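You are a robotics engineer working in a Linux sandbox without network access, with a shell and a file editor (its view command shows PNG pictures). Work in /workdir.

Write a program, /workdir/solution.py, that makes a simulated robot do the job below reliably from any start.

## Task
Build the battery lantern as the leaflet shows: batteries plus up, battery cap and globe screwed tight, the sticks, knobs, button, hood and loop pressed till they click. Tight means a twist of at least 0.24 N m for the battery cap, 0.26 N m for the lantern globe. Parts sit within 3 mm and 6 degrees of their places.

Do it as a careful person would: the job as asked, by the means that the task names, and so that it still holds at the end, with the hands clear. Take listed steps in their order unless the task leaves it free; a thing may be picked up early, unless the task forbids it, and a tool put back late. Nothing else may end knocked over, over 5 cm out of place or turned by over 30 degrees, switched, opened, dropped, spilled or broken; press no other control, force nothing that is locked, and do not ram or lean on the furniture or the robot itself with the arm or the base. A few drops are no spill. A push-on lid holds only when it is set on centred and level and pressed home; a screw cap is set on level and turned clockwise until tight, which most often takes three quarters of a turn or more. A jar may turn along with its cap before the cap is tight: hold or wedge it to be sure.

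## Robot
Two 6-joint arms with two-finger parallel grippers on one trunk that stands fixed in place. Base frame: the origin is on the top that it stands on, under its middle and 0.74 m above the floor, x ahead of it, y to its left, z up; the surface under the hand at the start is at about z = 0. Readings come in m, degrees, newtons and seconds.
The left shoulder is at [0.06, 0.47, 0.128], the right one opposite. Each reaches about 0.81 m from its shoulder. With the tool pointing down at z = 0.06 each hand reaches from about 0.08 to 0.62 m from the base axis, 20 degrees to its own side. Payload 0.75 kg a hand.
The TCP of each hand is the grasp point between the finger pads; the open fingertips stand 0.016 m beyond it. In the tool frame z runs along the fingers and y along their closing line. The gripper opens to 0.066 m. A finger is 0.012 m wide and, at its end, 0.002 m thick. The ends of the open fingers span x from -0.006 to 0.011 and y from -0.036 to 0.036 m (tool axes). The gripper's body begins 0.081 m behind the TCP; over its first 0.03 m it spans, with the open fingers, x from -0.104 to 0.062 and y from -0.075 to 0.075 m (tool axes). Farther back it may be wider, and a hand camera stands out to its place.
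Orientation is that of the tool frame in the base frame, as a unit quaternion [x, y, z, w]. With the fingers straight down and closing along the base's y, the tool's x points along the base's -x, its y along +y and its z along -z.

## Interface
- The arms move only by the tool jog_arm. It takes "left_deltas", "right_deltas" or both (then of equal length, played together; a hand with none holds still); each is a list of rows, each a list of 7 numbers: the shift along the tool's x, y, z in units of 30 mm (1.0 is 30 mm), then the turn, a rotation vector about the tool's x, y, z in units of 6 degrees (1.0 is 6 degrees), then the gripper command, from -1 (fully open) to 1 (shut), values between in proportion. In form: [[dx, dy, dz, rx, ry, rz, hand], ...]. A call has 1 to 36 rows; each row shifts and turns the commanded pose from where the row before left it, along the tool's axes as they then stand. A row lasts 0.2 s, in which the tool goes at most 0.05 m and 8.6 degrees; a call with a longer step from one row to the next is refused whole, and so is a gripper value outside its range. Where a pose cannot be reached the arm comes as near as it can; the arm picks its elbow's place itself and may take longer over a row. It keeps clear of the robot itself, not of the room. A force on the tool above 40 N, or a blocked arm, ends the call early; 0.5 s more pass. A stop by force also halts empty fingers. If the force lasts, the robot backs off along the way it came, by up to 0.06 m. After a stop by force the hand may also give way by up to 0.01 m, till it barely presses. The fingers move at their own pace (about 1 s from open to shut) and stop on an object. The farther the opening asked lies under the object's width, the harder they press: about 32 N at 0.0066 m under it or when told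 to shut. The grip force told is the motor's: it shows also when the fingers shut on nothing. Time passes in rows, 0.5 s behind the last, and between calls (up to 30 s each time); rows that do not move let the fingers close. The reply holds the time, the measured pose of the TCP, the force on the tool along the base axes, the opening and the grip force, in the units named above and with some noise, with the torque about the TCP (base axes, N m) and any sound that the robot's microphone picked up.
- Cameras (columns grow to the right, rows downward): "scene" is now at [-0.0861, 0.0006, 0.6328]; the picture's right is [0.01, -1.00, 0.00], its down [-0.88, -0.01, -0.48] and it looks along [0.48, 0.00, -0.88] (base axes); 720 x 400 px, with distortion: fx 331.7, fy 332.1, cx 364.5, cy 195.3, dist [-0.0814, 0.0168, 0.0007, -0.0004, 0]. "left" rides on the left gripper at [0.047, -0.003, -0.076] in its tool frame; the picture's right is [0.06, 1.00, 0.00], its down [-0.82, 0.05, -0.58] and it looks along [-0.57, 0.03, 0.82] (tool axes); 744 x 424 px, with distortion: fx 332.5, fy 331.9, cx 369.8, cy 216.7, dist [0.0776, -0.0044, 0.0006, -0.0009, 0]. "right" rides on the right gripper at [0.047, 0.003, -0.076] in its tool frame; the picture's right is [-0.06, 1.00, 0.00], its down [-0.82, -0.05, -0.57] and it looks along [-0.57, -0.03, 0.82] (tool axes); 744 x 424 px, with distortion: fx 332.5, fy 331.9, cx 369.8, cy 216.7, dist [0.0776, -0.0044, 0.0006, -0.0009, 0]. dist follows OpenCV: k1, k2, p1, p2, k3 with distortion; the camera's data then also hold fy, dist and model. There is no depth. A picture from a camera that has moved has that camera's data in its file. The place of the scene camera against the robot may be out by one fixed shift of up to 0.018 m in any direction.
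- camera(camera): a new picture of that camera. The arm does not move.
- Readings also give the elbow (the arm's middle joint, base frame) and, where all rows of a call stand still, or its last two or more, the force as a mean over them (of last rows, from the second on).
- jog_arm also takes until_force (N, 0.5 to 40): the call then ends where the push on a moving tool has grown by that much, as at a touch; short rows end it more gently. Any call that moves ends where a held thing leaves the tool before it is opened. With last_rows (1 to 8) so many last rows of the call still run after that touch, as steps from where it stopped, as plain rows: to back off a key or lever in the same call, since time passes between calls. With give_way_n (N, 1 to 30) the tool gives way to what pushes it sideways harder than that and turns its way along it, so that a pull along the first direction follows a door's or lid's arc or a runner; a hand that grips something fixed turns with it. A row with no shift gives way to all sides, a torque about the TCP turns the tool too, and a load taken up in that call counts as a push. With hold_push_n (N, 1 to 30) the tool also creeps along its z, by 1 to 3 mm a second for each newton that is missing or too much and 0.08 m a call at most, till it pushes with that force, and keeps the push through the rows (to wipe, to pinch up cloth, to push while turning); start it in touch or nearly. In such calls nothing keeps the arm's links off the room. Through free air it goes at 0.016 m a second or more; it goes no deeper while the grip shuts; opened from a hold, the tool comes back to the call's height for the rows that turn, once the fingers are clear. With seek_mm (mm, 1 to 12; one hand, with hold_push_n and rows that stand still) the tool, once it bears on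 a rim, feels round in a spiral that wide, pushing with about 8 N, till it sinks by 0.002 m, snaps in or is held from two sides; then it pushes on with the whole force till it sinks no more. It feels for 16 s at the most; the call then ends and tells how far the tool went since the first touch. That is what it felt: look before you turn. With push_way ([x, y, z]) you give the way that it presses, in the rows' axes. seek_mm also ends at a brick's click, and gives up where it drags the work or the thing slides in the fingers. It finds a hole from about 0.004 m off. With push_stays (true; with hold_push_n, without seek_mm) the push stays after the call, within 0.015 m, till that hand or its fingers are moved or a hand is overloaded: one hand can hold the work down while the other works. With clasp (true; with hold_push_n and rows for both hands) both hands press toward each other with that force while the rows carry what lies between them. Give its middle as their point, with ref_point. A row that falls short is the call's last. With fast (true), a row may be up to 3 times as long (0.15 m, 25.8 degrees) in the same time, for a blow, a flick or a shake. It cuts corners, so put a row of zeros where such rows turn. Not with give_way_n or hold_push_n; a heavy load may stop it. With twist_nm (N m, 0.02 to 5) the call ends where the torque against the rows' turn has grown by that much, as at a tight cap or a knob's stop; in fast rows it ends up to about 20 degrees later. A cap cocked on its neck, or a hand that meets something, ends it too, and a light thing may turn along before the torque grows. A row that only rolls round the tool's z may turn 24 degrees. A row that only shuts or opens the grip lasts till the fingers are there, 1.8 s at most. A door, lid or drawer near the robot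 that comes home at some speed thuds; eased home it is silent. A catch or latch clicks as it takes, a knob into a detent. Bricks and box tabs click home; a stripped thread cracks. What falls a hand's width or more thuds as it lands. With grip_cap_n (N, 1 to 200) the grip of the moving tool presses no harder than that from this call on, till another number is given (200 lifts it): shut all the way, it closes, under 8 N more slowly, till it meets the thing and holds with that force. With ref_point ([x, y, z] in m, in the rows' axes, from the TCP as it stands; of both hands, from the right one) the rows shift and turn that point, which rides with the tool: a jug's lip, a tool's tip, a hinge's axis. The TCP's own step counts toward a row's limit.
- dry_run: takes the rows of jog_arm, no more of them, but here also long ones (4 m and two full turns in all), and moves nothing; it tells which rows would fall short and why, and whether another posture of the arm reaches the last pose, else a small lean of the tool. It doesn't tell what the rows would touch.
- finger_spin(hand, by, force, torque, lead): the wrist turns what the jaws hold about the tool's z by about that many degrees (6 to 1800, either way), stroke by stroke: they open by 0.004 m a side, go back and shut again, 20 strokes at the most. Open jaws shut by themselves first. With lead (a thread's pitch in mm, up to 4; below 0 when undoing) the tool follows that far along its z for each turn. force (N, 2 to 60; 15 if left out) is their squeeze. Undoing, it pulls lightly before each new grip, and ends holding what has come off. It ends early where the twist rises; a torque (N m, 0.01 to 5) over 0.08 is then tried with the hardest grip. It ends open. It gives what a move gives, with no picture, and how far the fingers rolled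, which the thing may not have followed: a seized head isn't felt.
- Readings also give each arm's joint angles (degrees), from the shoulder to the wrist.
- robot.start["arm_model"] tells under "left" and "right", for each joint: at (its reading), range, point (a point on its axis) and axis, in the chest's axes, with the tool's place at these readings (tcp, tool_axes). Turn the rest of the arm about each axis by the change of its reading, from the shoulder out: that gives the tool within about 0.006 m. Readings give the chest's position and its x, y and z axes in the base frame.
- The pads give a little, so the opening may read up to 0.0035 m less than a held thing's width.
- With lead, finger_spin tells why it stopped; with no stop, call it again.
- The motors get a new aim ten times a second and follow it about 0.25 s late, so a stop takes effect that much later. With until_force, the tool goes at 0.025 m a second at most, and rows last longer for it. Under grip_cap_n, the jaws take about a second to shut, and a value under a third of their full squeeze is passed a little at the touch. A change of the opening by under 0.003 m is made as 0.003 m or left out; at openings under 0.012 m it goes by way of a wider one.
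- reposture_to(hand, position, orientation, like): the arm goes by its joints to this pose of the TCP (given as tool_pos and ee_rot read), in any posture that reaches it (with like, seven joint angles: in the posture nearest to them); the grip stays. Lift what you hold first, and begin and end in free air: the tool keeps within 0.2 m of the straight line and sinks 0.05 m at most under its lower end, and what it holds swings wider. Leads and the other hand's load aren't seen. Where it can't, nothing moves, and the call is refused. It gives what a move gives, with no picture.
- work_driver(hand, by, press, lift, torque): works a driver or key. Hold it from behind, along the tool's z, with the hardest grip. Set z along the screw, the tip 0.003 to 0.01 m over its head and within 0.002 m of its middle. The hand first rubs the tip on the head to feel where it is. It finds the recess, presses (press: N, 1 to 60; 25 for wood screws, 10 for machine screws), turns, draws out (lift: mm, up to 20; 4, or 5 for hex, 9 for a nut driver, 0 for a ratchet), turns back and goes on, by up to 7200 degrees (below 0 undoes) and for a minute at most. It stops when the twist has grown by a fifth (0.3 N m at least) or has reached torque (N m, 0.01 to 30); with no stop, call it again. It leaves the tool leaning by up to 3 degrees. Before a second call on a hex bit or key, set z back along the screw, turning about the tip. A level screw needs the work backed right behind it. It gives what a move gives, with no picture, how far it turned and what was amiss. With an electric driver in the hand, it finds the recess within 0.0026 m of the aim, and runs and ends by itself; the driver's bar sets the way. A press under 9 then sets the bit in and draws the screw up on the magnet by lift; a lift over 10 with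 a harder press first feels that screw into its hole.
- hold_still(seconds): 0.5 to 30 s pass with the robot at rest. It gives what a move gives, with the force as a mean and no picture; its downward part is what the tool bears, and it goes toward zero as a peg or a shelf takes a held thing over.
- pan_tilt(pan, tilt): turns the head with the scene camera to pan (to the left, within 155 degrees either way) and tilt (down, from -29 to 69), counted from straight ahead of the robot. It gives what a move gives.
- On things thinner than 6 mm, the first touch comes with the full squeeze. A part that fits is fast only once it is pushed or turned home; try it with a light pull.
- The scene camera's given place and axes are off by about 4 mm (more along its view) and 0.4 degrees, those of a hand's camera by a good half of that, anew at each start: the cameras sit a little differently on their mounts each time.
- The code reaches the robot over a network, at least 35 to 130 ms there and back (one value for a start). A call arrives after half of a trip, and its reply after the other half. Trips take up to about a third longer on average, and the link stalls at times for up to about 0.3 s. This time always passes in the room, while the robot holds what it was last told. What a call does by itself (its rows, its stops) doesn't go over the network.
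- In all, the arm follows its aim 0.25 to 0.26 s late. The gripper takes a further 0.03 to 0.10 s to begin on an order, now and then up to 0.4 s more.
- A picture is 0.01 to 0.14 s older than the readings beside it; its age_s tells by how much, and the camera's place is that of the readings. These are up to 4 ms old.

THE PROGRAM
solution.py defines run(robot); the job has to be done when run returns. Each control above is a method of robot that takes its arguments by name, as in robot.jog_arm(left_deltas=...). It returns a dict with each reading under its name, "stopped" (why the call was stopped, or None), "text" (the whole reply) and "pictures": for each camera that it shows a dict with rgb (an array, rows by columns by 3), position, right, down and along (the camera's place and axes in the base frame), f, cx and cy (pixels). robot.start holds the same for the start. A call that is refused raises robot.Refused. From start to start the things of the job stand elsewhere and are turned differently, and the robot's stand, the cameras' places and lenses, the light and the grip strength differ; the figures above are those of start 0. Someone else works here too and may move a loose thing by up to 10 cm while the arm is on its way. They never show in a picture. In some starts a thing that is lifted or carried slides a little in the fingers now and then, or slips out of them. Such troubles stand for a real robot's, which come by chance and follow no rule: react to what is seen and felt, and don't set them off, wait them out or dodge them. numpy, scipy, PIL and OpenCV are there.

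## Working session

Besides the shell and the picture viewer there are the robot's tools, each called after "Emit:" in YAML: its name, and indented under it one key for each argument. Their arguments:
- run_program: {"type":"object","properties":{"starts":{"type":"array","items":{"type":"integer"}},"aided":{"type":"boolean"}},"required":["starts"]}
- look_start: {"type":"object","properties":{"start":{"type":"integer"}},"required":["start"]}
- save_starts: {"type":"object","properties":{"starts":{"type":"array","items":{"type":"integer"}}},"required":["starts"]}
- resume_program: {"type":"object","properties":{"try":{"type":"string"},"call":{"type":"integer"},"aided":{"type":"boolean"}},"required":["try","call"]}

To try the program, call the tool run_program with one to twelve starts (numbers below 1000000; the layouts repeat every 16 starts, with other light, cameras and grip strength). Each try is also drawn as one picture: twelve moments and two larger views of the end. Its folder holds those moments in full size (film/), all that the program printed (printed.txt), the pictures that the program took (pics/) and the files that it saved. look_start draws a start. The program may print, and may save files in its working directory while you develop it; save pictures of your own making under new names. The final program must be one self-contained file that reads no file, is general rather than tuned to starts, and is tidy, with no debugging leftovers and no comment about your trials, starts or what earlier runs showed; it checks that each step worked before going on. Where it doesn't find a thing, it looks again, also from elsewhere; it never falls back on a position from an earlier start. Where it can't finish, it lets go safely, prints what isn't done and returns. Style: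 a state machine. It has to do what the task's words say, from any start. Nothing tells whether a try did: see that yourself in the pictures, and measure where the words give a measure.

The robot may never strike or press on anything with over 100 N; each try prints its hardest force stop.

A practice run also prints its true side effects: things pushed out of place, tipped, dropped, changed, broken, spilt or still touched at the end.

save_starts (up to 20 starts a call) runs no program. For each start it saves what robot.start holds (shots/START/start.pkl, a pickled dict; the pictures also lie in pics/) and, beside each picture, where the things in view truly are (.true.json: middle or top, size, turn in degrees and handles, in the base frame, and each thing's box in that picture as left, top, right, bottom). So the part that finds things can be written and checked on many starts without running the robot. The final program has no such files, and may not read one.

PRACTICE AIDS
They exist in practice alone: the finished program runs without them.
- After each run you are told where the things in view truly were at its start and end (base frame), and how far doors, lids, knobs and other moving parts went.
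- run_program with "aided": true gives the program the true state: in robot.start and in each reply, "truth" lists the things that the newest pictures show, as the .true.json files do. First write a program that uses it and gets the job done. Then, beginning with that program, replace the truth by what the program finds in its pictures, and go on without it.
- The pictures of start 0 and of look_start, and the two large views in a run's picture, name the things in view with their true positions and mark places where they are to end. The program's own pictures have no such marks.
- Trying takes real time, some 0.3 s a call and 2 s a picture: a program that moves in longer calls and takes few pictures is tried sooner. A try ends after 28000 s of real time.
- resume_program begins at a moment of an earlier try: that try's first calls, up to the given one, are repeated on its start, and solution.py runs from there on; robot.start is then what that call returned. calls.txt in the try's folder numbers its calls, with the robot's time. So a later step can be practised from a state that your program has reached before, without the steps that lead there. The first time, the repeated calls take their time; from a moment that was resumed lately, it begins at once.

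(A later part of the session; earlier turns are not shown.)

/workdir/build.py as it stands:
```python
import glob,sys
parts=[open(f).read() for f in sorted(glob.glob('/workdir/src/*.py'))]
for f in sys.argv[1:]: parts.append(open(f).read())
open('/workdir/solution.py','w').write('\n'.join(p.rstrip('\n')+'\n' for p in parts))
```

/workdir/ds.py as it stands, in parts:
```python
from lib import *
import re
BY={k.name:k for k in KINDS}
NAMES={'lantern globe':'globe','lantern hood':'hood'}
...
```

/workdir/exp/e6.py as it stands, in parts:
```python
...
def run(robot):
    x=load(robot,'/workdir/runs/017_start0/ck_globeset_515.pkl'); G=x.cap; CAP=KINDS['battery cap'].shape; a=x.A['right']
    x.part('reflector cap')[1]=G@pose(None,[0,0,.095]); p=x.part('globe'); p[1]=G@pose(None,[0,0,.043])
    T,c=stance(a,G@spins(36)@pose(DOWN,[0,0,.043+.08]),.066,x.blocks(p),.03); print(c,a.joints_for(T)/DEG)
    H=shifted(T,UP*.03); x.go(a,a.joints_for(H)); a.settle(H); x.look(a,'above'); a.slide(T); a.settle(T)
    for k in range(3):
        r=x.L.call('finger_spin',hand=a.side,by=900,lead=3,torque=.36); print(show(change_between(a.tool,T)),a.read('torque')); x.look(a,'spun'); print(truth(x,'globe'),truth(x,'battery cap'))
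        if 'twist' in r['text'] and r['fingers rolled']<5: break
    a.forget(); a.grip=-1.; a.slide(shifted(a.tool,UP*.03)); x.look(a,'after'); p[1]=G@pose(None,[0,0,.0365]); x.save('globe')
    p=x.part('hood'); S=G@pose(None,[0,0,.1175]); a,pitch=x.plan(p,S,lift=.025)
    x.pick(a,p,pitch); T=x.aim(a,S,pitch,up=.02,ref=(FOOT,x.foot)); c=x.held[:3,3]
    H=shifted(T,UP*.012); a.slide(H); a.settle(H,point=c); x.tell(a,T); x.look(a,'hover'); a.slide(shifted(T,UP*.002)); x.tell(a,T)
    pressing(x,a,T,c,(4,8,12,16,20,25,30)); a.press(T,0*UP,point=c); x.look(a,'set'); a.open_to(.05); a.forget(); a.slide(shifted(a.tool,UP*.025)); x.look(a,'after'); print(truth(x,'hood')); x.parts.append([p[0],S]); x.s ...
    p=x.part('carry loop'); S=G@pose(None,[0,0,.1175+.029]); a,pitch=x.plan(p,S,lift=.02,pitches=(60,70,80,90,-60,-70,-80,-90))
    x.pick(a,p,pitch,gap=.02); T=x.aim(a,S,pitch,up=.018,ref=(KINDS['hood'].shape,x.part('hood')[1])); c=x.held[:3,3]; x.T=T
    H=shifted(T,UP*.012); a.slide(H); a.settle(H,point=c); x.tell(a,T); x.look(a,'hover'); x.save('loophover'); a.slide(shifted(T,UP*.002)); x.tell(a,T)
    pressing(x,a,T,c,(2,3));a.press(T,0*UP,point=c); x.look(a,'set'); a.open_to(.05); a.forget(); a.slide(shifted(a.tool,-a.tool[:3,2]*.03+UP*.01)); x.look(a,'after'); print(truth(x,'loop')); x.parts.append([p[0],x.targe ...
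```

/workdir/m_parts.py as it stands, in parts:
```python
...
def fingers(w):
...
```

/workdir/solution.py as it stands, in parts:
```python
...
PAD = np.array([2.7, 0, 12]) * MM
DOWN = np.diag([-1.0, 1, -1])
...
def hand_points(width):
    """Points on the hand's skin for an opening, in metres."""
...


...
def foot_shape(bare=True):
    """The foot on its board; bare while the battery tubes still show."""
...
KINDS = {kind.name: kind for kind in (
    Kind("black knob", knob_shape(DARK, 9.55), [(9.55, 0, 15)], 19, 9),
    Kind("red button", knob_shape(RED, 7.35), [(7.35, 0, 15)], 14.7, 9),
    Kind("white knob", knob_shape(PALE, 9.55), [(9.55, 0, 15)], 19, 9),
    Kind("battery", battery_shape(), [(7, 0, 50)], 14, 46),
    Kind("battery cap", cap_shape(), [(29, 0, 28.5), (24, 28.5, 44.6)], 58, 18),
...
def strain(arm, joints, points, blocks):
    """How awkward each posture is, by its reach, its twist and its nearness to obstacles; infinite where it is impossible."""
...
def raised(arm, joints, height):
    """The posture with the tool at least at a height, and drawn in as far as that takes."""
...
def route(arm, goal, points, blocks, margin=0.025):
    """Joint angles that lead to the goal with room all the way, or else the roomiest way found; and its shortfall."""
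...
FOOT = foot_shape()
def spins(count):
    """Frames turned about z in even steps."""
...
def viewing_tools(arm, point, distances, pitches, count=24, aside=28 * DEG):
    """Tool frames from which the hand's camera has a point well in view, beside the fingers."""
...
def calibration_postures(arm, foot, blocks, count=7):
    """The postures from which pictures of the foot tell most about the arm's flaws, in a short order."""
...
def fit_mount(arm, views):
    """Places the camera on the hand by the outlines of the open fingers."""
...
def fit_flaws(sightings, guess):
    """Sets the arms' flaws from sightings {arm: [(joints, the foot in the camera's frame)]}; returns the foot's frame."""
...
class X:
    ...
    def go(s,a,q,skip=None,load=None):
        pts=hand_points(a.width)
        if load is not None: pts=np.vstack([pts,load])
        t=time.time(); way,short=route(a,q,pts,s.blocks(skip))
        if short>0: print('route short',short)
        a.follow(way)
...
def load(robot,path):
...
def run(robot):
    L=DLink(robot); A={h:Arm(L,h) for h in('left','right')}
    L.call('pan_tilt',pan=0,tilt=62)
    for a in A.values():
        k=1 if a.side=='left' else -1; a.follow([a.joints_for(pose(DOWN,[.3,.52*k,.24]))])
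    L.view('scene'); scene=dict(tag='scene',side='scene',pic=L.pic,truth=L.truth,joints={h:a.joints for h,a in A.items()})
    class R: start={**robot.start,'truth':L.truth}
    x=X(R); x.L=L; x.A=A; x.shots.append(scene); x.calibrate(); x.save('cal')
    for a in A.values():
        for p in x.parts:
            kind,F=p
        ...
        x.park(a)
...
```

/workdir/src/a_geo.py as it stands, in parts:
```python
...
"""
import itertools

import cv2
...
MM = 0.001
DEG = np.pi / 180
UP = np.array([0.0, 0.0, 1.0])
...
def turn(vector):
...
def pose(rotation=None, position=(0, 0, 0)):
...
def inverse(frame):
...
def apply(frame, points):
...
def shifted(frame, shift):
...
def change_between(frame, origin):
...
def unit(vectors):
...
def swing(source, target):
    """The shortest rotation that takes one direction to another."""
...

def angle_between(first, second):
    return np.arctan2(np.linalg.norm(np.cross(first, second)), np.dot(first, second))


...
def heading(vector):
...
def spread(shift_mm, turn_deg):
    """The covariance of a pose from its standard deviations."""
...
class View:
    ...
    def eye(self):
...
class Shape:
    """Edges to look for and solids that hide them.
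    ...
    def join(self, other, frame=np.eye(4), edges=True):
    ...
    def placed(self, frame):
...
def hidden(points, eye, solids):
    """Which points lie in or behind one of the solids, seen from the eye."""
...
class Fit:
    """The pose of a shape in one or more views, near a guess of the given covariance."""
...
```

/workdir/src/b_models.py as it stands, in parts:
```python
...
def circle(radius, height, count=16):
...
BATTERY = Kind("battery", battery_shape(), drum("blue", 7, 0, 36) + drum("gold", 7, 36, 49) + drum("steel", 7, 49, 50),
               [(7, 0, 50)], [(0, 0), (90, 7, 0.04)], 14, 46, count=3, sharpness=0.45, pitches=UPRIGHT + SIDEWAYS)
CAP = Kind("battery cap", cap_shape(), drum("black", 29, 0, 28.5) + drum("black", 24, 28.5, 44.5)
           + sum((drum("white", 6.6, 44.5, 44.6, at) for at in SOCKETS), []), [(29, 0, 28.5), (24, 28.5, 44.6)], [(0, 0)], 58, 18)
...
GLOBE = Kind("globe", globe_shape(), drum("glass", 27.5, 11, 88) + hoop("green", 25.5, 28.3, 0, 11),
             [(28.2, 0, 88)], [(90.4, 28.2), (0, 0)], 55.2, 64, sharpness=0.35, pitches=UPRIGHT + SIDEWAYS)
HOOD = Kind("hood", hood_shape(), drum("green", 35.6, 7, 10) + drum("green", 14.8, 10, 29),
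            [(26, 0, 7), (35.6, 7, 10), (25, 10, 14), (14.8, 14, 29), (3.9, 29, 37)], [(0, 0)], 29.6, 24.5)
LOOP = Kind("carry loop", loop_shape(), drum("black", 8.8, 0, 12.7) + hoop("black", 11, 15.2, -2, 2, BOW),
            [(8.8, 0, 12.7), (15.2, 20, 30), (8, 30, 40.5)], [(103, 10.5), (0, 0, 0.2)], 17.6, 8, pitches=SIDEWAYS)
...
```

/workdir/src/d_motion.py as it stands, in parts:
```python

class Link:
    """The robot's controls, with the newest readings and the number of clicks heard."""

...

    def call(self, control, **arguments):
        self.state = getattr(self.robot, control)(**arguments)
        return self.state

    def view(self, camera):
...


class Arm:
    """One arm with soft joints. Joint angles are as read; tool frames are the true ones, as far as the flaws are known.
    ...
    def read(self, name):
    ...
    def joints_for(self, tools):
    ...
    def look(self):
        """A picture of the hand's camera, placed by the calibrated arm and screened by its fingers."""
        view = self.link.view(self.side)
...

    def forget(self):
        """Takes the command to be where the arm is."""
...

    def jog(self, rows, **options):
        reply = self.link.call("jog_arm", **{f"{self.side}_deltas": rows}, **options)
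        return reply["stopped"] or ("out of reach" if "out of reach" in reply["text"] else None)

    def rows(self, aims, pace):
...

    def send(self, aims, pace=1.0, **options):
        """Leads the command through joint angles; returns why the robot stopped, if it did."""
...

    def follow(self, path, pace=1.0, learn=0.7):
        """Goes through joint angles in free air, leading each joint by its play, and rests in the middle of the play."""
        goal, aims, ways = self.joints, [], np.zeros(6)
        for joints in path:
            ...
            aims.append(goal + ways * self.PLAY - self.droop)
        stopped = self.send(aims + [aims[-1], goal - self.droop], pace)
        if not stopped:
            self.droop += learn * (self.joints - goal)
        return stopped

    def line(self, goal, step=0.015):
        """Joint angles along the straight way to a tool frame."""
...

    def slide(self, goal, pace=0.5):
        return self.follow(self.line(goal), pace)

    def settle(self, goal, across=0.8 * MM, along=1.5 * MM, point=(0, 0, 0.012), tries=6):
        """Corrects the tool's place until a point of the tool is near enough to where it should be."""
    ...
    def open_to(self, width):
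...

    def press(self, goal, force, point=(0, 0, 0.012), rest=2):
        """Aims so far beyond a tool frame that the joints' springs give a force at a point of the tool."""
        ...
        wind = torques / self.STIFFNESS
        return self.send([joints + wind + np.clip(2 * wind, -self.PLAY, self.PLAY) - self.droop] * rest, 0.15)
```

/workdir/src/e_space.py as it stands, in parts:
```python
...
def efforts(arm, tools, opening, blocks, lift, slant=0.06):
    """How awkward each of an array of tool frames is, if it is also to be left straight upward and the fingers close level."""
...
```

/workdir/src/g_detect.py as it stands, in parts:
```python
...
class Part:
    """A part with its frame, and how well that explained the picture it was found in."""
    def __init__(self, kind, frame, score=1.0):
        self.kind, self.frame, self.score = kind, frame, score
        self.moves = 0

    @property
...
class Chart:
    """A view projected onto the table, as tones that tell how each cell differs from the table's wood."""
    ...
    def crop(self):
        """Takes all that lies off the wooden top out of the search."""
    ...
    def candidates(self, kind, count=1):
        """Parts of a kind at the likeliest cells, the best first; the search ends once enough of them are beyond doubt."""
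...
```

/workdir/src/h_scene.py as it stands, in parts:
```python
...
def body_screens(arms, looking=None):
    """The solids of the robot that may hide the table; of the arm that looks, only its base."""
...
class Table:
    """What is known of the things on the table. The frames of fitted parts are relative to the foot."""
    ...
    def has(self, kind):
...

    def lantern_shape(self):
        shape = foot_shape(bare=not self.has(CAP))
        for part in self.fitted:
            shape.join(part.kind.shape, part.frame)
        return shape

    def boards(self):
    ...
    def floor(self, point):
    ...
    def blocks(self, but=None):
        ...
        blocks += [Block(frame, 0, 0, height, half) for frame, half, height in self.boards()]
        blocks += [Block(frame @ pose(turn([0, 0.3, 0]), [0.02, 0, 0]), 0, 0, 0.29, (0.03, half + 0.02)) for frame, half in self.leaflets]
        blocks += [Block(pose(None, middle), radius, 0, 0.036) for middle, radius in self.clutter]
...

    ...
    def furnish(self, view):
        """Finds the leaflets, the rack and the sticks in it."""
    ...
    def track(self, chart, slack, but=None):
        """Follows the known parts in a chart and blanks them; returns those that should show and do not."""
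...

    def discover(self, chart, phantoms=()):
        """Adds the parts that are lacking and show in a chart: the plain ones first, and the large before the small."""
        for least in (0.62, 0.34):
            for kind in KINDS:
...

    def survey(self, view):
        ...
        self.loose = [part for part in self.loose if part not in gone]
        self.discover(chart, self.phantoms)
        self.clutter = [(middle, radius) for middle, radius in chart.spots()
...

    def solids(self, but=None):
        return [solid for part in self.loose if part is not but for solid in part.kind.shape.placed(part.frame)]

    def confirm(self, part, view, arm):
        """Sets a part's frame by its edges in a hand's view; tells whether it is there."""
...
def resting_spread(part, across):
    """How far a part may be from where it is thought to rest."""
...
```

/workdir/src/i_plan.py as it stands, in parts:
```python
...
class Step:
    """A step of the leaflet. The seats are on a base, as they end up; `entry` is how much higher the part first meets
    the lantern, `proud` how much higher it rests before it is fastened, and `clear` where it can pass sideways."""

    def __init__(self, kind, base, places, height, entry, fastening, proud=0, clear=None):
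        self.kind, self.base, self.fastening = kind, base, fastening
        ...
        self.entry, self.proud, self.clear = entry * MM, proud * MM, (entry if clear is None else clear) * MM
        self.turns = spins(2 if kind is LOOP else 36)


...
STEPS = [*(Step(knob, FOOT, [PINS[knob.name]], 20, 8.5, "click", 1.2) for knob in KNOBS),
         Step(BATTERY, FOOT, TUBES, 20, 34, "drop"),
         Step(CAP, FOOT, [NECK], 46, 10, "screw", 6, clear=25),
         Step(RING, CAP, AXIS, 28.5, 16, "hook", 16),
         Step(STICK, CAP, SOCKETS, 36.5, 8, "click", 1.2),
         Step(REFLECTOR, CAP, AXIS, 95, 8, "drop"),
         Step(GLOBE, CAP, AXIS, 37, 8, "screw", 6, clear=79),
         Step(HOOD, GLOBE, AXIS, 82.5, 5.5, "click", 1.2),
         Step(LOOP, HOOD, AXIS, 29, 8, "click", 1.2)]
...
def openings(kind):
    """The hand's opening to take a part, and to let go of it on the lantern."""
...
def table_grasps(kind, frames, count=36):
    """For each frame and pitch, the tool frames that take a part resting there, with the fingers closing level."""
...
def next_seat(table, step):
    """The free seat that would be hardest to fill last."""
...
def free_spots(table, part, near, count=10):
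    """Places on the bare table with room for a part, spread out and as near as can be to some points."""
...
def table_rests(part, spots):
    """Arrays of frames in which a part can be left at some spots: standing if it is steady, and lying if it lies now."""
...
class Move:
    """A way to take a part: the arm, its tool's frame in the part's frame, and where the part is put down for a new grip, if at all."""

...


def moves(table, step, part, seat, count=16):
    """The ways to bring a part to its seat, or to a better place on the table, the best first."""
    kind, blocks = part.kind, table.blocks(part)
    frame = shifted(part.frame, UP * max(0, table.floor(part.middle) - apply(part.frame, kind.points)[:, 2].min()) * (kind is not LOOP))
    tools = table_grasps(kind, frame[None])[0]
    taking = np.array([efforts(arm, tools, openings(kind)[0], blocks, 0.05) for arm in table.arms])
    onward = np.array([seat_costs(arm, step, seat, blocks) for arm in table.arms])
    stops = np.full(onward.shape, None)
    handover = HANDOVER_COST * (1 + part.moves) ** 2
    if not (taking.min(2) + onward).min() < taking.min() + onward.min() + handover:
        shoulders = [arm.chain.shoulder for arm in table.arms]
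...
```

```bash
cd /workdir && python - <<'E'
s=open('src/h_scene.py').read()
s=s.replace("[0.02, 0, 0]), 0, 0, 0.29, (0.03, half + 0.02))","[0.025, 0, 0]), 0, 0, 0.29, (0.03, half + 0.006))")
s=s.replace('''    def lantern_shape(self):
        shape = foot_shape(bare=not self.has(CAP))
        for part in self.fitted:
            shape.join(part.kind.shape, part.frame)
        return shape
''','''    def lantern_shape(self, origin):
        """The lantern as far as it is built, in the axes of a frame."""
        foot = inverse(origin) @ self.foot
        shape = Shape().join(foot_shape(bare=not self.has(CAP)), foot)
        for part in self.fitted:
            shape.join(part.kind.shape, foot @ part.frame, edges=part.kind is not BATTERY or not self.has(CAP))
        return shape

    def shift(self, shift):
        """Moves all that the head has seen, once the place of its camera is better known."""
        self.foot, self.rack = (frame if frame is None else shifted(frame, shift) for frame in (self.foot, self.rack))
        self.leaflets = [(shifted(frame, shift), half) for frame, half in self.leaflets]
        self.clutter = [(middle + shift, radius) for middle, radius in self.clutter]
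        for part in self.loose:
            part.frame = shifted(part.frame, shift)
''')
open('src/h_scene.py','w').write(s)

s=open('src/a_geo.py').read()
s=s.replace('''def angle_between(''','''def follower(old, new):
    """The motion that takes one frame's origin and z axis to another's, without turning about that axis."""
    return pose(swing(old[:3, 2], new[:3, 2]), new[:3, 3]) @ pose(None, -old[:3, 3])


def angle_between(''')
open('src/a_geo.py','w').write(s)

s=open('src/i_plan.py').read()
i=s.index('    frame = shifted(part.frame, UP * max(0'); j=s.index('    onward = np.array')
s=s[:i]+'''    frame = shifted(part.frame, UP * max(0, table.floor(part.middle) - apply(part.frame, kind.points)[:, 2].min()) * (kind is not LOOP))
    for higher in (0, 2.5 * MM, 5 * MM):
        tools = table_grasps(kind, shifted(frame, UP * higher)[None])[0]
        taking = np.array([efforts(arm, tools, openings(kind)[0], blocks, 0.05) for arm in table.arms])
        if np.isfinite(taking.min()):
            break
'''+s[j:]
open('src/i_plan.py','w').write(s)

s=open('src/d_motion.py').read()
s=s.replace('''class Link:''','''class Setback(Exception):
    """Something did not go as planned."""


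class Link:''')
s=s.replace('''        self.state = getattr(self.robot, control)(**arguments)
''','''        self.state = getattr(self.robot, control)(**arguments)
        self.clicks += bool(re.search("heard:.*(snap|click)", self.state["text"]))
''')
s=s.replace('''    def jog(self, rows, **options):
        reply = self.link.call("jog_arm", **{f"{self.side}_deltas": rows}, **options)
        return reply["stopped"] or ("out of reach" if "out of reach" in reply["text"] else None)
''','''    def jog(self, rows):
        """Sends rows; tells whether the command went all the way."""
        reply = self.link.call("jog_arm", **{f"{self.side}_deltas": rows})
        short = "out of reach" in reply["text"]
        if reply["stopped"] or short:
            self.forget()
        if reply["stopped"]:
            raise Setback(reply["stopped"])
        return not short
''')
i=s.index('    def send(self'); j=s.index('    def follow(self')
s=s[:i]+'''    def reaches(self, path):
        """Whether the robot would follow the way through some joint angles."""
        reply = self.link.robot.dry_run(**{f"{self.side}_deltas": self.rows(path, 3)[:36]})
        return not any("fall short" in name for name in reply)

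    def send(self, aims, pace):
        """Leads the command through joint angles; tells whether it got there."""
        rows = self.rows(aims, pace)
        if not all(self.jog(rows[first:first + 36]) for first in range(0, len(rows), 36)):
            return False
        self.aim = aims[-1]
        return True

'''+s[j:]
s=s.replace('''        stopped = self.send(aims + [aims[-1], goal - self.droop], pace)
        if not stopped:
            self.droop += learn * (self.joints - goal)
        return stopped
''','''        if self.send(aims + [aims[-1], goal - self.droop], pace):
            self.droop += learn * (self.joints - goal)
''')
s=s.replace('''        """Goes through joint angles in free air, leading each joint by its play, and rests in the middle of the play."""
''','''        """Goes through joint angles, leading each joint by its play, and rests in the middle of the play."""
        if np.isnan(path).any():
            raise Setback("the way leads out of reach")
''')
s=s.replace('''    def slide(self, goal, pace=0.5):
        return self.follow(self.line(goal), pace)
''','''    def slide(self, goal, pace=0.5, touching=False):
        self.follow(self.line(goal), pace, 0 if touching else 0.7)

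    def rise(self, height):
        """Goes straight up, as far as the arm reaches."""
        path = self.line(shifted(self.tool, UP * height))
        path = path[~np.isnan(path).any(1)]
        if len(path):
            self.follow(path, 0.5)
''')
s=s.replace("        return self.send([joints + wind + np.clip(2 * wind, -self.PLAY, self.PLAY) - self.droop] * rest, 0.15)","        self.send([joints + wind + np.clip(2 * wind, -self.PLAY, self.PLAY) - self.droop] * 2, 0.15)").replace("point=(0, 0, 0.012), rest=2)","point=(0, 0, 0.012))")
open('src/d_motion.py','w').write(s)
s=open('src/a_geo.py').read()
s=s.replace("import itertools\n","import re\n")
open('src/a_geo.py','w').write(s)
E
cat > src/j_job.py <<'E'

# ---------------------------------------------------------------- the job

GAZES = [(0, 62), (35, 58), (-35, 58), (0, 45)]
TIGHT_TWIST = 0.36
PUSHES = (7, 12, 18, 24, 30)
POKES = (8, 15, 22, 28, 33, 37)
TIPS = np.array([2.7, 0, 16]) * MM
PATIENCE = 8


def parking(arm):
    return arm.joints_for(pose(DOWN, [0.3, 0.52 * np.sign(arm.chain.shoulder[1]), 0.24]))


class Job:
    """The state machine: each state does its work, checks it and returns the next state."""

    def __init__(self, robot):
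        self.link = Link(robot)
        self.arms = [Arm(self.link, side) for side in ("left", "right")]
        self.table = Table(self.arms)
        self.head_shift, self.gaze = np.zeros(3), None
        self.arm, self.step, self.seat, self.part, self.move = self.arms[0], None, None, None, None
        self.held = self.goal = None
        self.resume, self.setbacks, self.tries, self.clicks = self.start, 0, 0, 0

    def run(self, state=None):
        state = state or self.start
        while state:
            trace(self, state)
            try:
                state = state()
            except (Setback, self.link.robot.Refused) as setback:
                print(f"Setback in {state.__name__}: {setback}")
                self.setbacks += 1
                state = self.recover if self.setbacks <= PATIENCE else self.give_up if self.setbacks <= PATIENCE + 3 else None
        left = [step.kind.name for step in STEPS if len(self.table.has(step.kind)) < len(step.seats)]
        print("Not done: " + ", ".join(left) if left else "The lantern is built.")

    # ---- moves and looks that the states share

    def go(self, arm, joints):
        points = hand_points(max(arm.width, 0.033 * (1 - arm.grip)))
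        if self.held is not None and arm is self.arm:
            points = np.vstack([points, apply(self.held, self.step.kind.points)])
        way, shortfall = route(arm, joints, points, self.table.blocks())
        if shortfall > 0.004: note("route short", shortfall)
        if shortfall > 0.018:
            raise Setback("no clear way")
        arm.follow(way)

    def park(self, but=None):
        for arm in self.arms:
            if arm is not but and abs(arm.joints - parking(arm)).max() > 5 * DEG:
                self.go(arm, parking(arm))

    def head_view(self, gaze=GAZES[0]):
        if gaze != self.gaze:
            self.link.call("pan_tilt", pan=gaze[0], tilt=gaze[1])
            self.gaze = gaze
        view = self.link.view("scene")
        view.frame = shifted(view.frame, self.head_shift)
        return view

    def peer(self, arm, point, distance, near, solids=()):
        """A hand's view of a point, from a roomy posture near the given one from which nothing hides it."""
        self.park(but=arm)
        tools = viewing_tools(arm, point, (distance, distance + 0.03), (-40, -25, -10, 5, 20), 18, 22 * DEG)
        joints = arm.joints_for(tools)
        costs = strain(arm, joints, hand_points(0.066), self.table.blocks()) + 3 * np.nan_to_num(((joints - near) ** 2).sum(1))
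        best = [index for index in np.argsort(costs)[:24] if np.isfinite(costs[index])]
        probes = point + circle(0.008, 0, 6)
        best.sort(key=lambda index: costs[index] + 12 * hidden(probes, (tools[index] @ arm.mount)[:3, 3], solids).mean())
        for index in best[:8]:
            if arm.reaches([raised(arm, joints[index], 0.14), joints[index]]):
                arm.grip = -1.0
                self.go(arm, joints[index])
                return arm.look()
        return None

    def see_held(self, view):
        """Measures how the part sits in the fingers."""
        axes = np.kron(np.eye(2), view.tool[:3, :3])
        kind, guess = self.step.kind, view.tool @ self.held
        fit = Fit(kind.shape, view, guess, axes @ spread([2, 0.3, 1], [0.5, 3, 10]) @ axes.T)
        if fit.quality < 0.9 * kind.sharpness:
            pads = apply(view.tool, PAD)
            tilted = [pose(turn(view.tool[:3, 1] * angle * DEG), pads) @ shifted(guess, -pads) for angle in (-16, -8, 0, 8, 16)]
            fits = [Fit(kind.shape, view, frame, axes @ spread([5, 0.3, 5], [0.5, 6, 10]) @ axes.T, search=20) for frame in tilted]
            fit = max([fit] + [other for other in fits if other.quality > fit.quality + 0.1], key=lambda fit: fit.quality)
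        note("held", fit.quality, fit.count, show(change_between(inverse(view.tool) @ fit.frame, self.held)))
        if fit.quality > 0.25:
            self.held = inverse(view.tool) @ fit.frame

    def see_seat(self, view, part_frame):
        """Where the seat is in this view, by the lantern as far as it is built."""
        screens = view.screens
        view.screens = screens + self.step.kind.shape.placed(part_frame) + self.table.solids()
        fit = Fit(self.table.lantern_shape(self.seat), view, self.seat, spread(1.8, 0.4), scales=(6, 4, 3, 2, 1.5, 1, 1))
        view.screens = screens
        note("seat", fit.quality, fit.count, show(change_between(fit.frame, self.seat)), np.sqrt(np.diag(fit.covariance))[:3] * 1e3)
        return fit

    def place_of(self, height):
        """The tool's frame that holds the part at a height over its seat."""
        return shifted(self.goal, UP * height)

    def depth(self):
        """How far the held part is over its seat."""
        return (self.arm.tool @ self.held)[2, 3] - (self.goal @ self.held)[2, 3]

    def let_go(self, width, top):
        """Opens the fingers and lifts their tips over a height."""
        self.held = None
        self.arm.open_to(width)
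        self.arm.rise(max(top - apply(self.arm.tool, hand_points(width))[:, 2].min(), 0) + 0.012)

    # ---- getting ready

    def start(self):
        for arm in self.arms:
            arm.grip = -1.0
            arm.follow([parking(arm)])
        return self.find_foot

    def find_foot(self):
        for gaze in GAZES:
            view = self.head_view(gaze)
            for found in Chart(view, body_screens(self.arms)).candidates(FOOT)[:1]:
                fit = Fit(FOOT.shape, view, found.frame, spread(10, [0.4, 0.4, 3]), scales=(3, 2, 1.5, 1, 1))
                if found.score > 0.45 and fit.quality > 0.4:
                    self.head_shift = self.head_shift - UP * fit.frame[2, 3]
                    self.table.foot = pose(turn(UP * heading(fit.frame[:3, 0])), fit.frame[:3, 3] * [1, 1, 0])
                    view = self.head_view()
                    self.table.furnish(view)
                    self.table.survey(view)
                    self.resume = self.calibrate
                    return self.calibrate
        raise Setback("the lantern's foot is not in view")

    def calibrate(self):
        foot, sightings = self.table.foot, {arm: [] for arm in self.arms}
        for arm, seen in sightings.items():
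            self.arm, views = arm, []
            postures = calibration_postures(arm, foot, self.table.blocks())
            for joints in postures:
                self.go(arm, joints)
                views.append(arm.look())
                fit = Fit(FOOT.shape, views[-1], foot, spread(10, 3), search=80 if len(seen) < 3 else 25, scales=(8, 6, 5, 4, 3, 2, 1.5, 1, 1))
                if fit.quality > 0.45:
                    seen.append((views[-1].joints, inverse(views[-1].frame) @ fit.frame))
                if len(views) in (1, len(postures)):
                    fit_mount(arm, views)
                foot = fit_flaws(sightings, foot)
            self.park()
            note("calibrated", len(seen), arm.flaws / DEG, foot[:3, 3])
            if len(seen) < 4:
                raise Setback("the hand's camera does not find the foot")
        shift = (foot - self.table.foot)[:3, 3]
        self.head_shift = self.head_shift + shift
        self.table.shift(shift)
        self.table.foot, self.resume = foot, self.survey
        return self.choose

    def choose(self):
        self.step = next((step for step in STEPS if len(self.table.has(step.kind)) < len(step.seats)), None)
        if self.step is None:
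            return self.finish
        self.seat, self.setbacks = next_seat(self.table, self.step), 0
        return self.survey

    # ---- finding and taking a part

    def wanted(self):
        """The loose part of the step's kind that has given the least trouble."""
        return min((part for part in self.table.loose if part.kind is self.step.kind),
                   key=lambda part: part.troubles - part.score, default=None)

    def survey(self):
        self.park()
        self.table.survey(self.head_view())
        return self.inspect if self.wanted() else self.search

    def search(self):
        """Looks for a part that the head does not see: with the head turned, then with the hands."""
        table = self.table
        for gaze in GAZES[1:3]:
            chart = table.chart(self.head_view(gaze))
            chart.crop()
            table.track(chart, np.inf)
            table.discover(chart, table.phantoms, 0.55)
            if self.wanted():
                return self.inspect
        spots = [np.array([x, y, 0]) for x in (0.08, 0.27, 0.46) for y in np.arange(-0.6, 0.61, 0.2)]
        for spot in sorted(spots, key=lambda spot: np.linalg.norm(spot - table.foot[:3, 3] - [0.15, 0.15, 0])):
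            self.arm = min(self.arms, key=lambda arm: np.linalg.norm(arm.chain.shoulder - spot))
            view = self.peer(self.arm, spot, 0.28, self.arm.joints_for(pose(DOWN, [0.3, spot[1], 0.2])), table.screens())
            if view:
                chart = table.chart(view, self.arm, middle=spot, half=(0.3, 0.3))
                chart.crop()
                table.track(chart, np.inf)
                table.discover(chart, [part for part in table.phantoms if part.troubles > 1], 0.5)
                if self.wanted():
                    return self.inspect
        raise Setback(f"no {self.step.kind.name} is to be seen")

    def inspect(self):
        """Looks at the part from close by, with the arm that is likely to take it."""
        part = self.part = self.wanted()
        guesses = moves(self.table, self.step, part, self.seat, 1)
        self.arm = guesses[0].arm if guesses else min(self.arms, key=lambda arm: np.linalg.norm(arm.chain.shoulder - part.middle))
        near = self.arm.joints_for(part.frame @ guesses[0].grasp) if guesses else self.arm.joints
        solids = self.table.solids(part) + self.table.screens()
        for _ in range(2):
            view = self.peer(self.arm, part.middle, 0.15 + part.kind.height / 3, near, solids)
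            if view and self.table.confirm(part, view, self.arm):
                return self.plan
            near = near + [0, 0, 0, 0, 0, -1.6 * np.sign(near[5])]
        note("not there", part.kind.name, part.middle, part.score)
        self.table.reject(part)
        return self.survey

    def plan(self):
        part = self.part
        for move in moves(self.table, self.step, part, self.seat):
            grasp = part.frame @ move.grasp
            if move.arm.reaches(list(move.arm.joints_for(np.array([shifted(grasp, UP * height) for height in (0.05, 0)])))):
                self.move, self.arm = move, move.arm
                note("plan", move.arm.side, "pitch", np.arctan2(move.grasp[2, 0], -move.grasp[2, 2]) / DEG, "cost", move.cost, "at", part.middle, part.lying, None if move.stop is None else move.stop[:3, 3])
                self.park(but=self.arm)
                return self.take
        part.troubles += 1
        raise Setback(f"no way to take the {part.kind.name}")

    def take(self):
        arm, part, kind = self.arm, self.part, self.step.kind
        opening, tool = openings(kind)[0], part.frame @ self.move.grasp
        over = apply(part.frame, kind.points)[:, 2].max() - apply(tool, hand_points(opening))[:, 2].min() + 0.01
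        arm.grip = 1 - opening / 0.033
        self.go(arm, arm.joints_for(shifted(tool, UP * over)))
        arm.settle(shifted(tool, UP * over), 1.5 * MM, 3 * MM, tries=2)
        view = arm.look()
        view.screens += self.table.solids(part)
        fit = max((Fit(kind.shape, view, part.frame, resting_spread(part, 3), search=reach) for reach in (0, 25)), key=lambda fit: fit.quality)
        note("hover", fit.quality, fit.count, show(change_between(fit.frame, part.frame)), fit.frame[:3, 3] * 1e3)
        part.troubles += 1
        if fit.quality < 0.7 * kind.sharpness and fit.count > 15:
            raise Setback(f"the {kind.name} is no longer there")
        tool, part.frame = follower(part.frame, fit.frame) @ tool, fit.frame
        arm.settle(shifted(tool, UP * over), 2 * MM, 4 * MM, tries=2)
        arm.slide(tool, touching=True)
        arm.settle(tool, 1 * MM, 1.2 * MM, tries=3)
        note("at grasp", show(change_between(arm.tool, tool)), arm.droop / DEG)
        arm.open_to(0)
        note("width", arm.width)
        if abs(arm.width + 1.2 * MM - kind.width) > min(3 * MM, 0.6 * kind.width):
            self.let_go(opening, tool[2, 3] + over - 0.02)
            raise Setback(f"the fingers missed the {kind.name}")
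        self.held = inverse(arm.tool) @ part.frame
        self.held[1, 3] -= apply(self.held, UP * kind.level)[1] + kind.aside
        self.table.loose.remove(part)
        arm.rise(0.035)
        self.see_held(arm.look())
        self.tries = 0
        return self.aim if self.move.stop is None else self.put_down

    def put_down(self):
        """Leaves the held part on the table, for a new grip."""
        arm, kind, opening = self.arm, self.step.kind, openings(self.step.kind)[0]
        blocks, planned = self.table.blocks(), self.move.stop
        nearby = table_rests(self.part, free_spots(self.table, self.part, [arm.tool[:3, 3]]))
        for rests in ([] if planned is None else [planned[None]]) + list(nearby):
            tools = rests[:, None] @ spins(24 if rests[0, 2, 2] > 0.5 else 2) @ inverse(self.held)
            costs = efforts(arm, tools, opening, blocks, 0.03, 0.45)
            if np.isfinite(costs.min()):
                break
        else:
            raise Setback("no place to put the part down")
        tool = tools[np.unravel_index(costs.argmin(), costs.shape)]
        self.go(arm, arm.joints_for(shifted(tool, UP * 0.025)))
        arm.slide(shifted(tool, UP * 0.004))
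        arm.settle(shifted(tool, UP * 0.004), 2 * MM, 1.5 * MM, tries=2)
        arm.press(shifted(tool, -UP * 1.5 * MM), -2 * UP)
        self.part.frame, self.part.moves, self.part.score = tool @ self.held, self.part.moves + 1, 1
        self.part.troubles = 0
        note("put down", show(change_between(arm.tool, tool)), self.part.middle)
        self.table.loose.append(self.part)
        self.let_go(opening, apply(self.part.frame, kind.points)[:, 2].max())
        return self.survey

    # ---- fitting it

    def aim(self):
        """Brings the part over its seat and measures both in one picture."""
        arm, step = self.arm, self.step
        tools = self.seat @ step.turns @ inverse(self.held)
        set_on = tools + pose(None, UP * step.proud) - np.eye(4)
        costs = efforts(arm, set_on, openings(step.kind)[1], self.table.blocks(), step.clear - step.proud + 0.012, 0.3)
        if not np.isfinite(costs.min()):
            raise Setback(f"the {step.kind.name} cannot be set on in this grip")
        self.goal = tools[costs.argmin()]
        posts = np.array([shifted(self.place_of(step.clear + 0.012), self.goal[:3, 1] * side * step.peek) for side in (-1, 1)])
        post = posts[efforts(arm, posts, arm.width, self.table.blocks(), 0, 1).argmin()]
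        self.go(arm, arm.joints_for(post))
        arm.settle(post, 2 * MM, 2 * MM, tries=2)
        view = arm.look()
        planned = self.held
        self.see_held(view)
        fit = self.see_seat(view, view.tool @ self.held)
        seat = fit.frame if fit.quality > 0.25 else self.seat
        if step.kind is LOOP:
            self.goal = seat @ inverse(self.seat) @ self.goal @ planned @ inverse(self.held)
        else:
            self.goal = follower(self.goal @ self.held, seat) @ self.goal
        if step.peek:
            arm.slide(self.place_of(step.clear + 0.012))
        self.clicks = self.link.clicks
        return self.hook if step.fastening == "hook" else self.insert

    def insert(self):
        arm, step, bottom = self.arm, self.step, self.held[:3, 3]
        for height in sorted({step.clear, step.entry}, reverse=True):
            arm.slide(self.place_of(height + 3.5 * MM))
            arm.settle(self.place_of(height + 3.5 * MM), 0.6 * MM, 1.5 * MM, bottom)
        note("over seat", show(change_between(arm.tool @ self.held, self.goal @ self.held)), arm.droop / DEG)
        set_on, slack = self.place_of(step.proud), max(2.5 * MM, 0.3 * (step.entry - step.proud))
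        arm.slide(self.place_of(step.proud + 1 * MM), 0.3, touching=True)
        arm.press(shifted(set_on, -UP * MM), -3 * UP, bottom)
        for index, aside in enumerate(np.vstack([circle(1.5 * MM, 0, 5), circle(3 * MM, 0, 7)])):
            note("set on", index, show(change_between(arm.tool @ self.held, self.goal @ self.held)), arm.read("force"))
            if self.depth() < step.proud + slack or self.link.clicks > self.clicks:
                return {"click": self.push, "drop": self.release, "screw": self.release}[step.fastening]
            level = max(step.proud - MM, self.depth() - 3 * MM)
            arm.press(shifted(self.place_of(level), aside), -3 * UP, bottom)
            if self.depth() < level + 1.5 * MM:
                arm.press(shifted(set_on, -UP * MM), -3 * UP, bottom)
        arm.rise(step.clear + 0.008 - self.depth())
        self.tries += 1
        if self.tries > 2:
            raise Setback(f"the {step.kind.name} does not go in")
        return self.aim

    def hook(self):
        """Hooks the ring's far side over the neck and lets it fall onto the shoulder."""
        arm, middle = self.arm, self.held[:3, 3]
        ring = self.place_of(self.step.entry) @ self.held
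        away = unit((ring[:3, 3] - apply(self.goal, PAD)) * [1, 1, 0])
        tool = pose(turn(np.cross(UP, away) * 6 * DEG) @ ring[:3, :3], ring[:3, 3]) @ inverse(self.held)
        arm.slide(shifted(tool, UP * 8 * MM + away * 2 * MM))
        arm.settle(shifted(tool, UP * 8 * MM + away * 2 * MM), point=middle)
        arm.slide(shifted(tool, -UP * 2 * MM + away * 2 * MM), touching=True)
        for sink in (3 * MM, 4 * MM):
            arm.press(shifted(tool, -UP * sink), -2 * UP - 1.5 * away, middle)
        note("hooked", show(change_between(arm.tool @ self.held, self.goal @ self.held)))
        self.let_go(0.012, ring[2, 3] + 0.02)
        return self.verify

    def push(self):
        for force in PUSHES:
            if self.link.clicks > self.clicks:
                break
            self.arm.press(self.place_of(self.step.proud / 2), -force * UP, self.held[:3, 3])
            note("push", force, show(change_between(self.arm.tool @ self.held, self.goal @ self.held)), self.arm.read("force"))
            if self.depth() < -2.5 * MM:
                break
        return self.release

    def release(self):
        step = self.step
        self.arm.press(self.arm.tool, 0 * UP)
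        self.let_go(openings(step.kind)[0 if step.kind in (LOOP, CAP, GLOBE) else 1] + 0.012 * (step.kind is LOOP),
                    self.seat[2, 3] + step.proud + step.kind.height)
        self.tries = 0
        if step.fastening == "click" and self.link.clicks == self.clicks:
            return self.poke
        return self.screw if step.fastening == "screw" else self.verify

    def measure(self, heights=(0,)):
        """The fit of the part on the lantern in a new picture, and its seat in that picture."""
        kind = self.step.kind
        self.arm.open_to(0.066)
        view = self.arm.look()
        seat = self.see_seat(view, self.seat).frame
        view.screens += self.table.lantern_shape(seat).placed(seat)
        turns = spins(24)[:8] if kind is CAP else spins(1)
        fits = [Fit(kind.shape, view, shifted(seat, UP * height) @ spin, spread([1.5, 1.5, 2], [1.5, 1.5, 10]), scales=(5, 4, 3, 2, 1, 1))
                for height in heights for spin in turns]
        fit = max(fits, key=lambda fit: fit.quality)
        note("measured", fit.quality, fit.count, show(change_between(fit.frame, seat)))
        return fit, seat

    def poke(self):
        """Presses the part home with the fingertips."""
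        arm, step = self.arm, self.step
        fit, seat = self.measure((step.proud,))
        opening, crown = (0.016, 0.029) if step.kind is HOOD else (0, step.kind.height)
        top = shifted(seat, UP * (crown + step.proud))
        leans = [turn([0, pitch * DEG, 0]) @ DOWN for pitch in (-20, -10, 0, 10, 20)]
        tools = top @ spins(24)[:, None] @ np.array([pose(lean, -lean @ TIPS) for lean in leans])
        costs = efforts(arm, tools, opening, self.table.blocks(), 0.012)
        if np.isfinite(costs.min()):
            tool = tools[np.unravel_index(costs.argmin(), costs.shape)]
            arm.open_to(opening)
            self.go(arm, arm.joints_for(shifted(tool, UP * 0.014)))
            arm.settle(shifted(tool, UP * 0.012), point=TIPS)
            arm.slide(shifted(tool, UP * MM), 0.3, touching=True)
            for force in POKES:
                arm.press(tool, -force * UP, TIPS)
                note("poke", force, show(change_between(arm.tool, tool)), arm.read("force"))
                if self.link.clicks > self.clicks:
                    break
            arm.press(tool, 0 * UP)
            arm.rise(0.02)
        return self.verify

    def screw(self):
        """Turns the part until the twist rises, in short goes, with the hand set back on its axis for each."""
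        arm, step, rolled = self.arm, self.step, 0
        fit, seat = self.measure((step.proud,))
        tools = seat @ spins(24) @ pose(DOWN, UP * (step.kind.height - 0.014 + step.proud))
        costs = efforts(arm, tools, 0.066, self.table.blocks(), 0.012)
        if not np.isfinite(costs.min()):
            raise Setback("the hand cannot stand over the thread")
        tool = tools[costs.argmin()]
        above = shifted(tool, UP * 0.038)
        self.go(arm, arm.line(above)[-1])
        arm.settle(above, 1.2 * MM, 4 * MM, tries=3)
        stops = 0
        while stops < 2 and rolled < 1500:
            level = shifted(tool, -UP * min(rolled / 360 * 3 * MM, step.proud))
            arm.slide(level)
            arm.settle(level, tries=4)
            reply = self.link.call("finger_spin", hand=arm.side, by=200, lead=3, torque=TIGHT_TWIST)
            note("spin", reply["fingers rolled"], reply["strokes"], show(change_between(arm.tool, level)), arm.width)
            arm.forget()
            arm.open_to(0.066)
            rolled += reply["fingers rolled"]
            stops = stops + 1 if "twist" in reply["text"] else 0
        self.let_go(0.066, seat[2, 3] + step.kind.height)
        return self.verify

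    def verify(self):
        fit, seat = self.measure((0, self.step.proud) if self.step.proud > 3 * MM else (0,))
        local = inverse(self.table.foot) @ self.seat
        if self.step.kind is CAP:
            local = local @ pose(turn(UP * heading((inverse(seat) @ fit.frame)[:3, 0])))
        self.table.fitted.append(Part(self.step.kind, local))
        return self.choose

    # ---- endings

    def recover(self):
        arm = self.arm
        if self.held is not None and arm.width > 0.5 * self.step.kind.width:
            arm.rise(0.03)
            self.move.stop = None
            return self.put_down
        self.held = None
        arm.open_to(min(arm.width + 0.008, 0.066))
        arm.rise(0.05)
        return self.resume

    def give_up(self):
        if self.held is not None and self.arm.width > 0.5 * self.step.kind.width:
            self.move.stop = None
            self.put_down()
        return self.finish

    def finish(self):
        self.park()
        return None


def run(robot):
    Job(robot).run()
E
python - <<'E'
s=open('/workdir/src/g_detect.py').read()
s=s.replace("        self.moves = 0\n","        self.moves = self.troubles = 0\n")
open('/workdir/src/g_detect.py','w').write(s)
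s=open('/workdir/src/h_scene.py').read()
s=s.replace("def discover(self, chart, phantoms=()):","def discover(self, chart, phantoms, weakest):").replace("for least in (0.62, 0.34):","for least in (0.62, weakest):").replace("self.discover(chart, self.phantoms)","self.discover(chart, self.phantoms, 0.4)")
s=s.replace('''    def solids(self, but=None):''','''    def reject(self, part):
        """Forgets a part that a close look did not find; its troubles count how often that happened there."""
        self.loose.remove(part)
        part.troubles = 1 + sum(other.kind is part.kind and np.linalg.norm(other.middle - part.middle) < 0.025 for other in self.phantoms)
        self.phantoms.append(part)

    def solids(self, but=None):''')
open('/workdir/src/h_scene.py','w').write(s)
s=open('/workdir/src/i_plan.py').read()
s=s.replace("proud=0, clear=None):","proud=0, clear=None, peek=0):").replace("        self.turns = spins(2","        self.peek = peek * MM\n        self.turns = spins(2").replace('5.5, "click", 1.2)','5.5, "click", 1.2, peek=90)')
s=s.replace("and `clear` where it can pass sideways.\"\"\"","and `clear` where it can pass sideways.\n    A part that hides its seat is held aside by `peek` for the last look.\"\"\"")
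open('/workdir/src/i_plan.py','w').write(s)
E
cat > exp/dbg.py <<'E'
import pickle,time,sys,types,os
np.set_printoptions(suppress=True,precision=2,linewidth=200)
LOG=open('log.txt','w',buffering=1)
def show(x): return np.round(np.asarray(x)*[1e3,1e3,1e3,57.296,57.296,57.296],1)
def note(*a): print('  ',*[round(float(x),4 if abs(x)<.1 else 2) if isinstance(x,(float,np.floating)) else x for x in a],file=LOG)
NC=[0]; VIEWS=[]
class Spy:
    def __init__(s,r): s.r=r; s.start=r.start; s.Refused=r.Refused
    def __getattr__(s,n):
        def f(**a):
            r=getattr(s.r,n)(**a); NC[0]+=1
            extra=[l for l in r['text'].split('\n') if l and not l.startswith(('t:','left_','right_','chest','head','stops so','left joints','right joints'))]
            if extra and n!='camera' and (n!='dry_run' or 'short' in r['text']): print('   >>',NC[0],n,' | '.join(extra)[:260],file=LOG)
            return r
        return f
_look=Arm.look
def look(self):
    v=_look(self); VIEWS.append(dict(call=NC[0],side=self.side,frame=v.frame,tool=v.tool,width=self.width)); print('   [pic',NC[0],']',file=LOG); return v
Arm.look=look
_print=print
def print(*a,**k):
    _print(*a,**k)
    if 'file' not in k: _print('!!',*a,file=LOG)
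def dump(job,state):
    t=job.table; P=lambda p:None if p is None else (p.kind.name,p.frame,p.score,p.moves,p.troubles)
    d=dict(state=state.__name__,arms=[{k:v for k,v in a.__dict__.items() if k not in('link','chain')} for a in job.arms],
      table=dict(foot=t.foot,rack=t.rack,leaflets=t.leaflets,clutter=t.clutter),lists={k:[P(p) for p in getattr(t,k)] for k in('loose','fitted','phantoms')},
      job={k:v for k,v in job.__dict__.items() if k not in('link','arms','table','arm','step','part','move','resume')},clicks=job.link.clicks,arm=job.arms.index(job.arm),
      step=job.step and STEPS.index(job.step),part=P(job.part),pi=t.loose.index(job.part) if job.part in t.loose else None,
      move=job.move and (job.arms.index(job.move.arm),job.move.grasp,job.move.stop,job.move.cost),call=NC[0])
    CK[NC[0]]=pickle.dumps(d); pickle.dump((CK,VIEWS),open('ck.pkl','wb'))
CK={}
def trace(job,state):
    print(f'{NC[0]} t={job.link.state["t"]:.0f} cpu={time.process_time():.0f} {state.__name__} {job.step.kind.name if job.step else ""}',file=LOG); dump(job,state)
    if STOP and STOP(job,state): raise SystemExit
STOP=None
def restore(robot,path,call):
    d=pickle.loads(pickle.load(open(path,'rb'))[0][call]); st=pickle.load(open('/workdir/shots/0/start.pkl','rb')); real=robot.start
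    robot.start={**st,**{k:v for k,v in real.items() if k!='pictures'}}; job=Job(robot); K={k.name:k for k in KINDS}; NC[0]=call
    def P(p):
        if p is None: return None
        q=Part(K[p[0]],p[1],p[2]); q.moves,q.troubles=p[3:]; return q
    for a,x in zip(job.arms,d['arms']): a.__dict__.update(x)
    job.table.__dict__.update(d['table']); job.__dict__.update(d['job']); job.link.clicks=d['clicks']
    for k,v in d['lists'].items(): setattr(job.table,k,[P(p) for p in v])
    job.arm=job.arms[d['arm']]; job.step=None if d['step'] is None else STEPS[d['step']]; job.part=P(d['part']) if d['pi'] is None else job.table.loose[d['pi']]
    job.move=d['move'] and Move(job.arms[d['move'][0]],*d['move'][1:]); job.resume=job.survey
    return job,getattr(job,d['state'])
def run(robot):
    robot=Spy(robot); job,state=restore(robot,*RESUME) if RESUME else (Job(robot),None)
    try: job.run(state)
    except SystemExit: pass
    except Exception:
        import traceback; traceback.print_exc(file=LOG); _print(traceback.format_exc()[-600:])
RESUME=None
E
python build.py exp/dbg.py && python -c "
import ast;ast.parse(open('/workdir/solution.py').read())" && python -m pyflakes solution.py 2>/dev/null | head; head -5 runs/018_start0/calls.txt; tail -3 runs/018_start0/calls.txt
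```

```text
1 2.8 s jog_arm
2 6.3 s jog_arm
3 12.4 s jog_arm
4 12.4 s camera
5 15.7 s jog_arm
573 972.9 s jog_arm
574 974.6 s jog_arm
575 974.7 s camera
```

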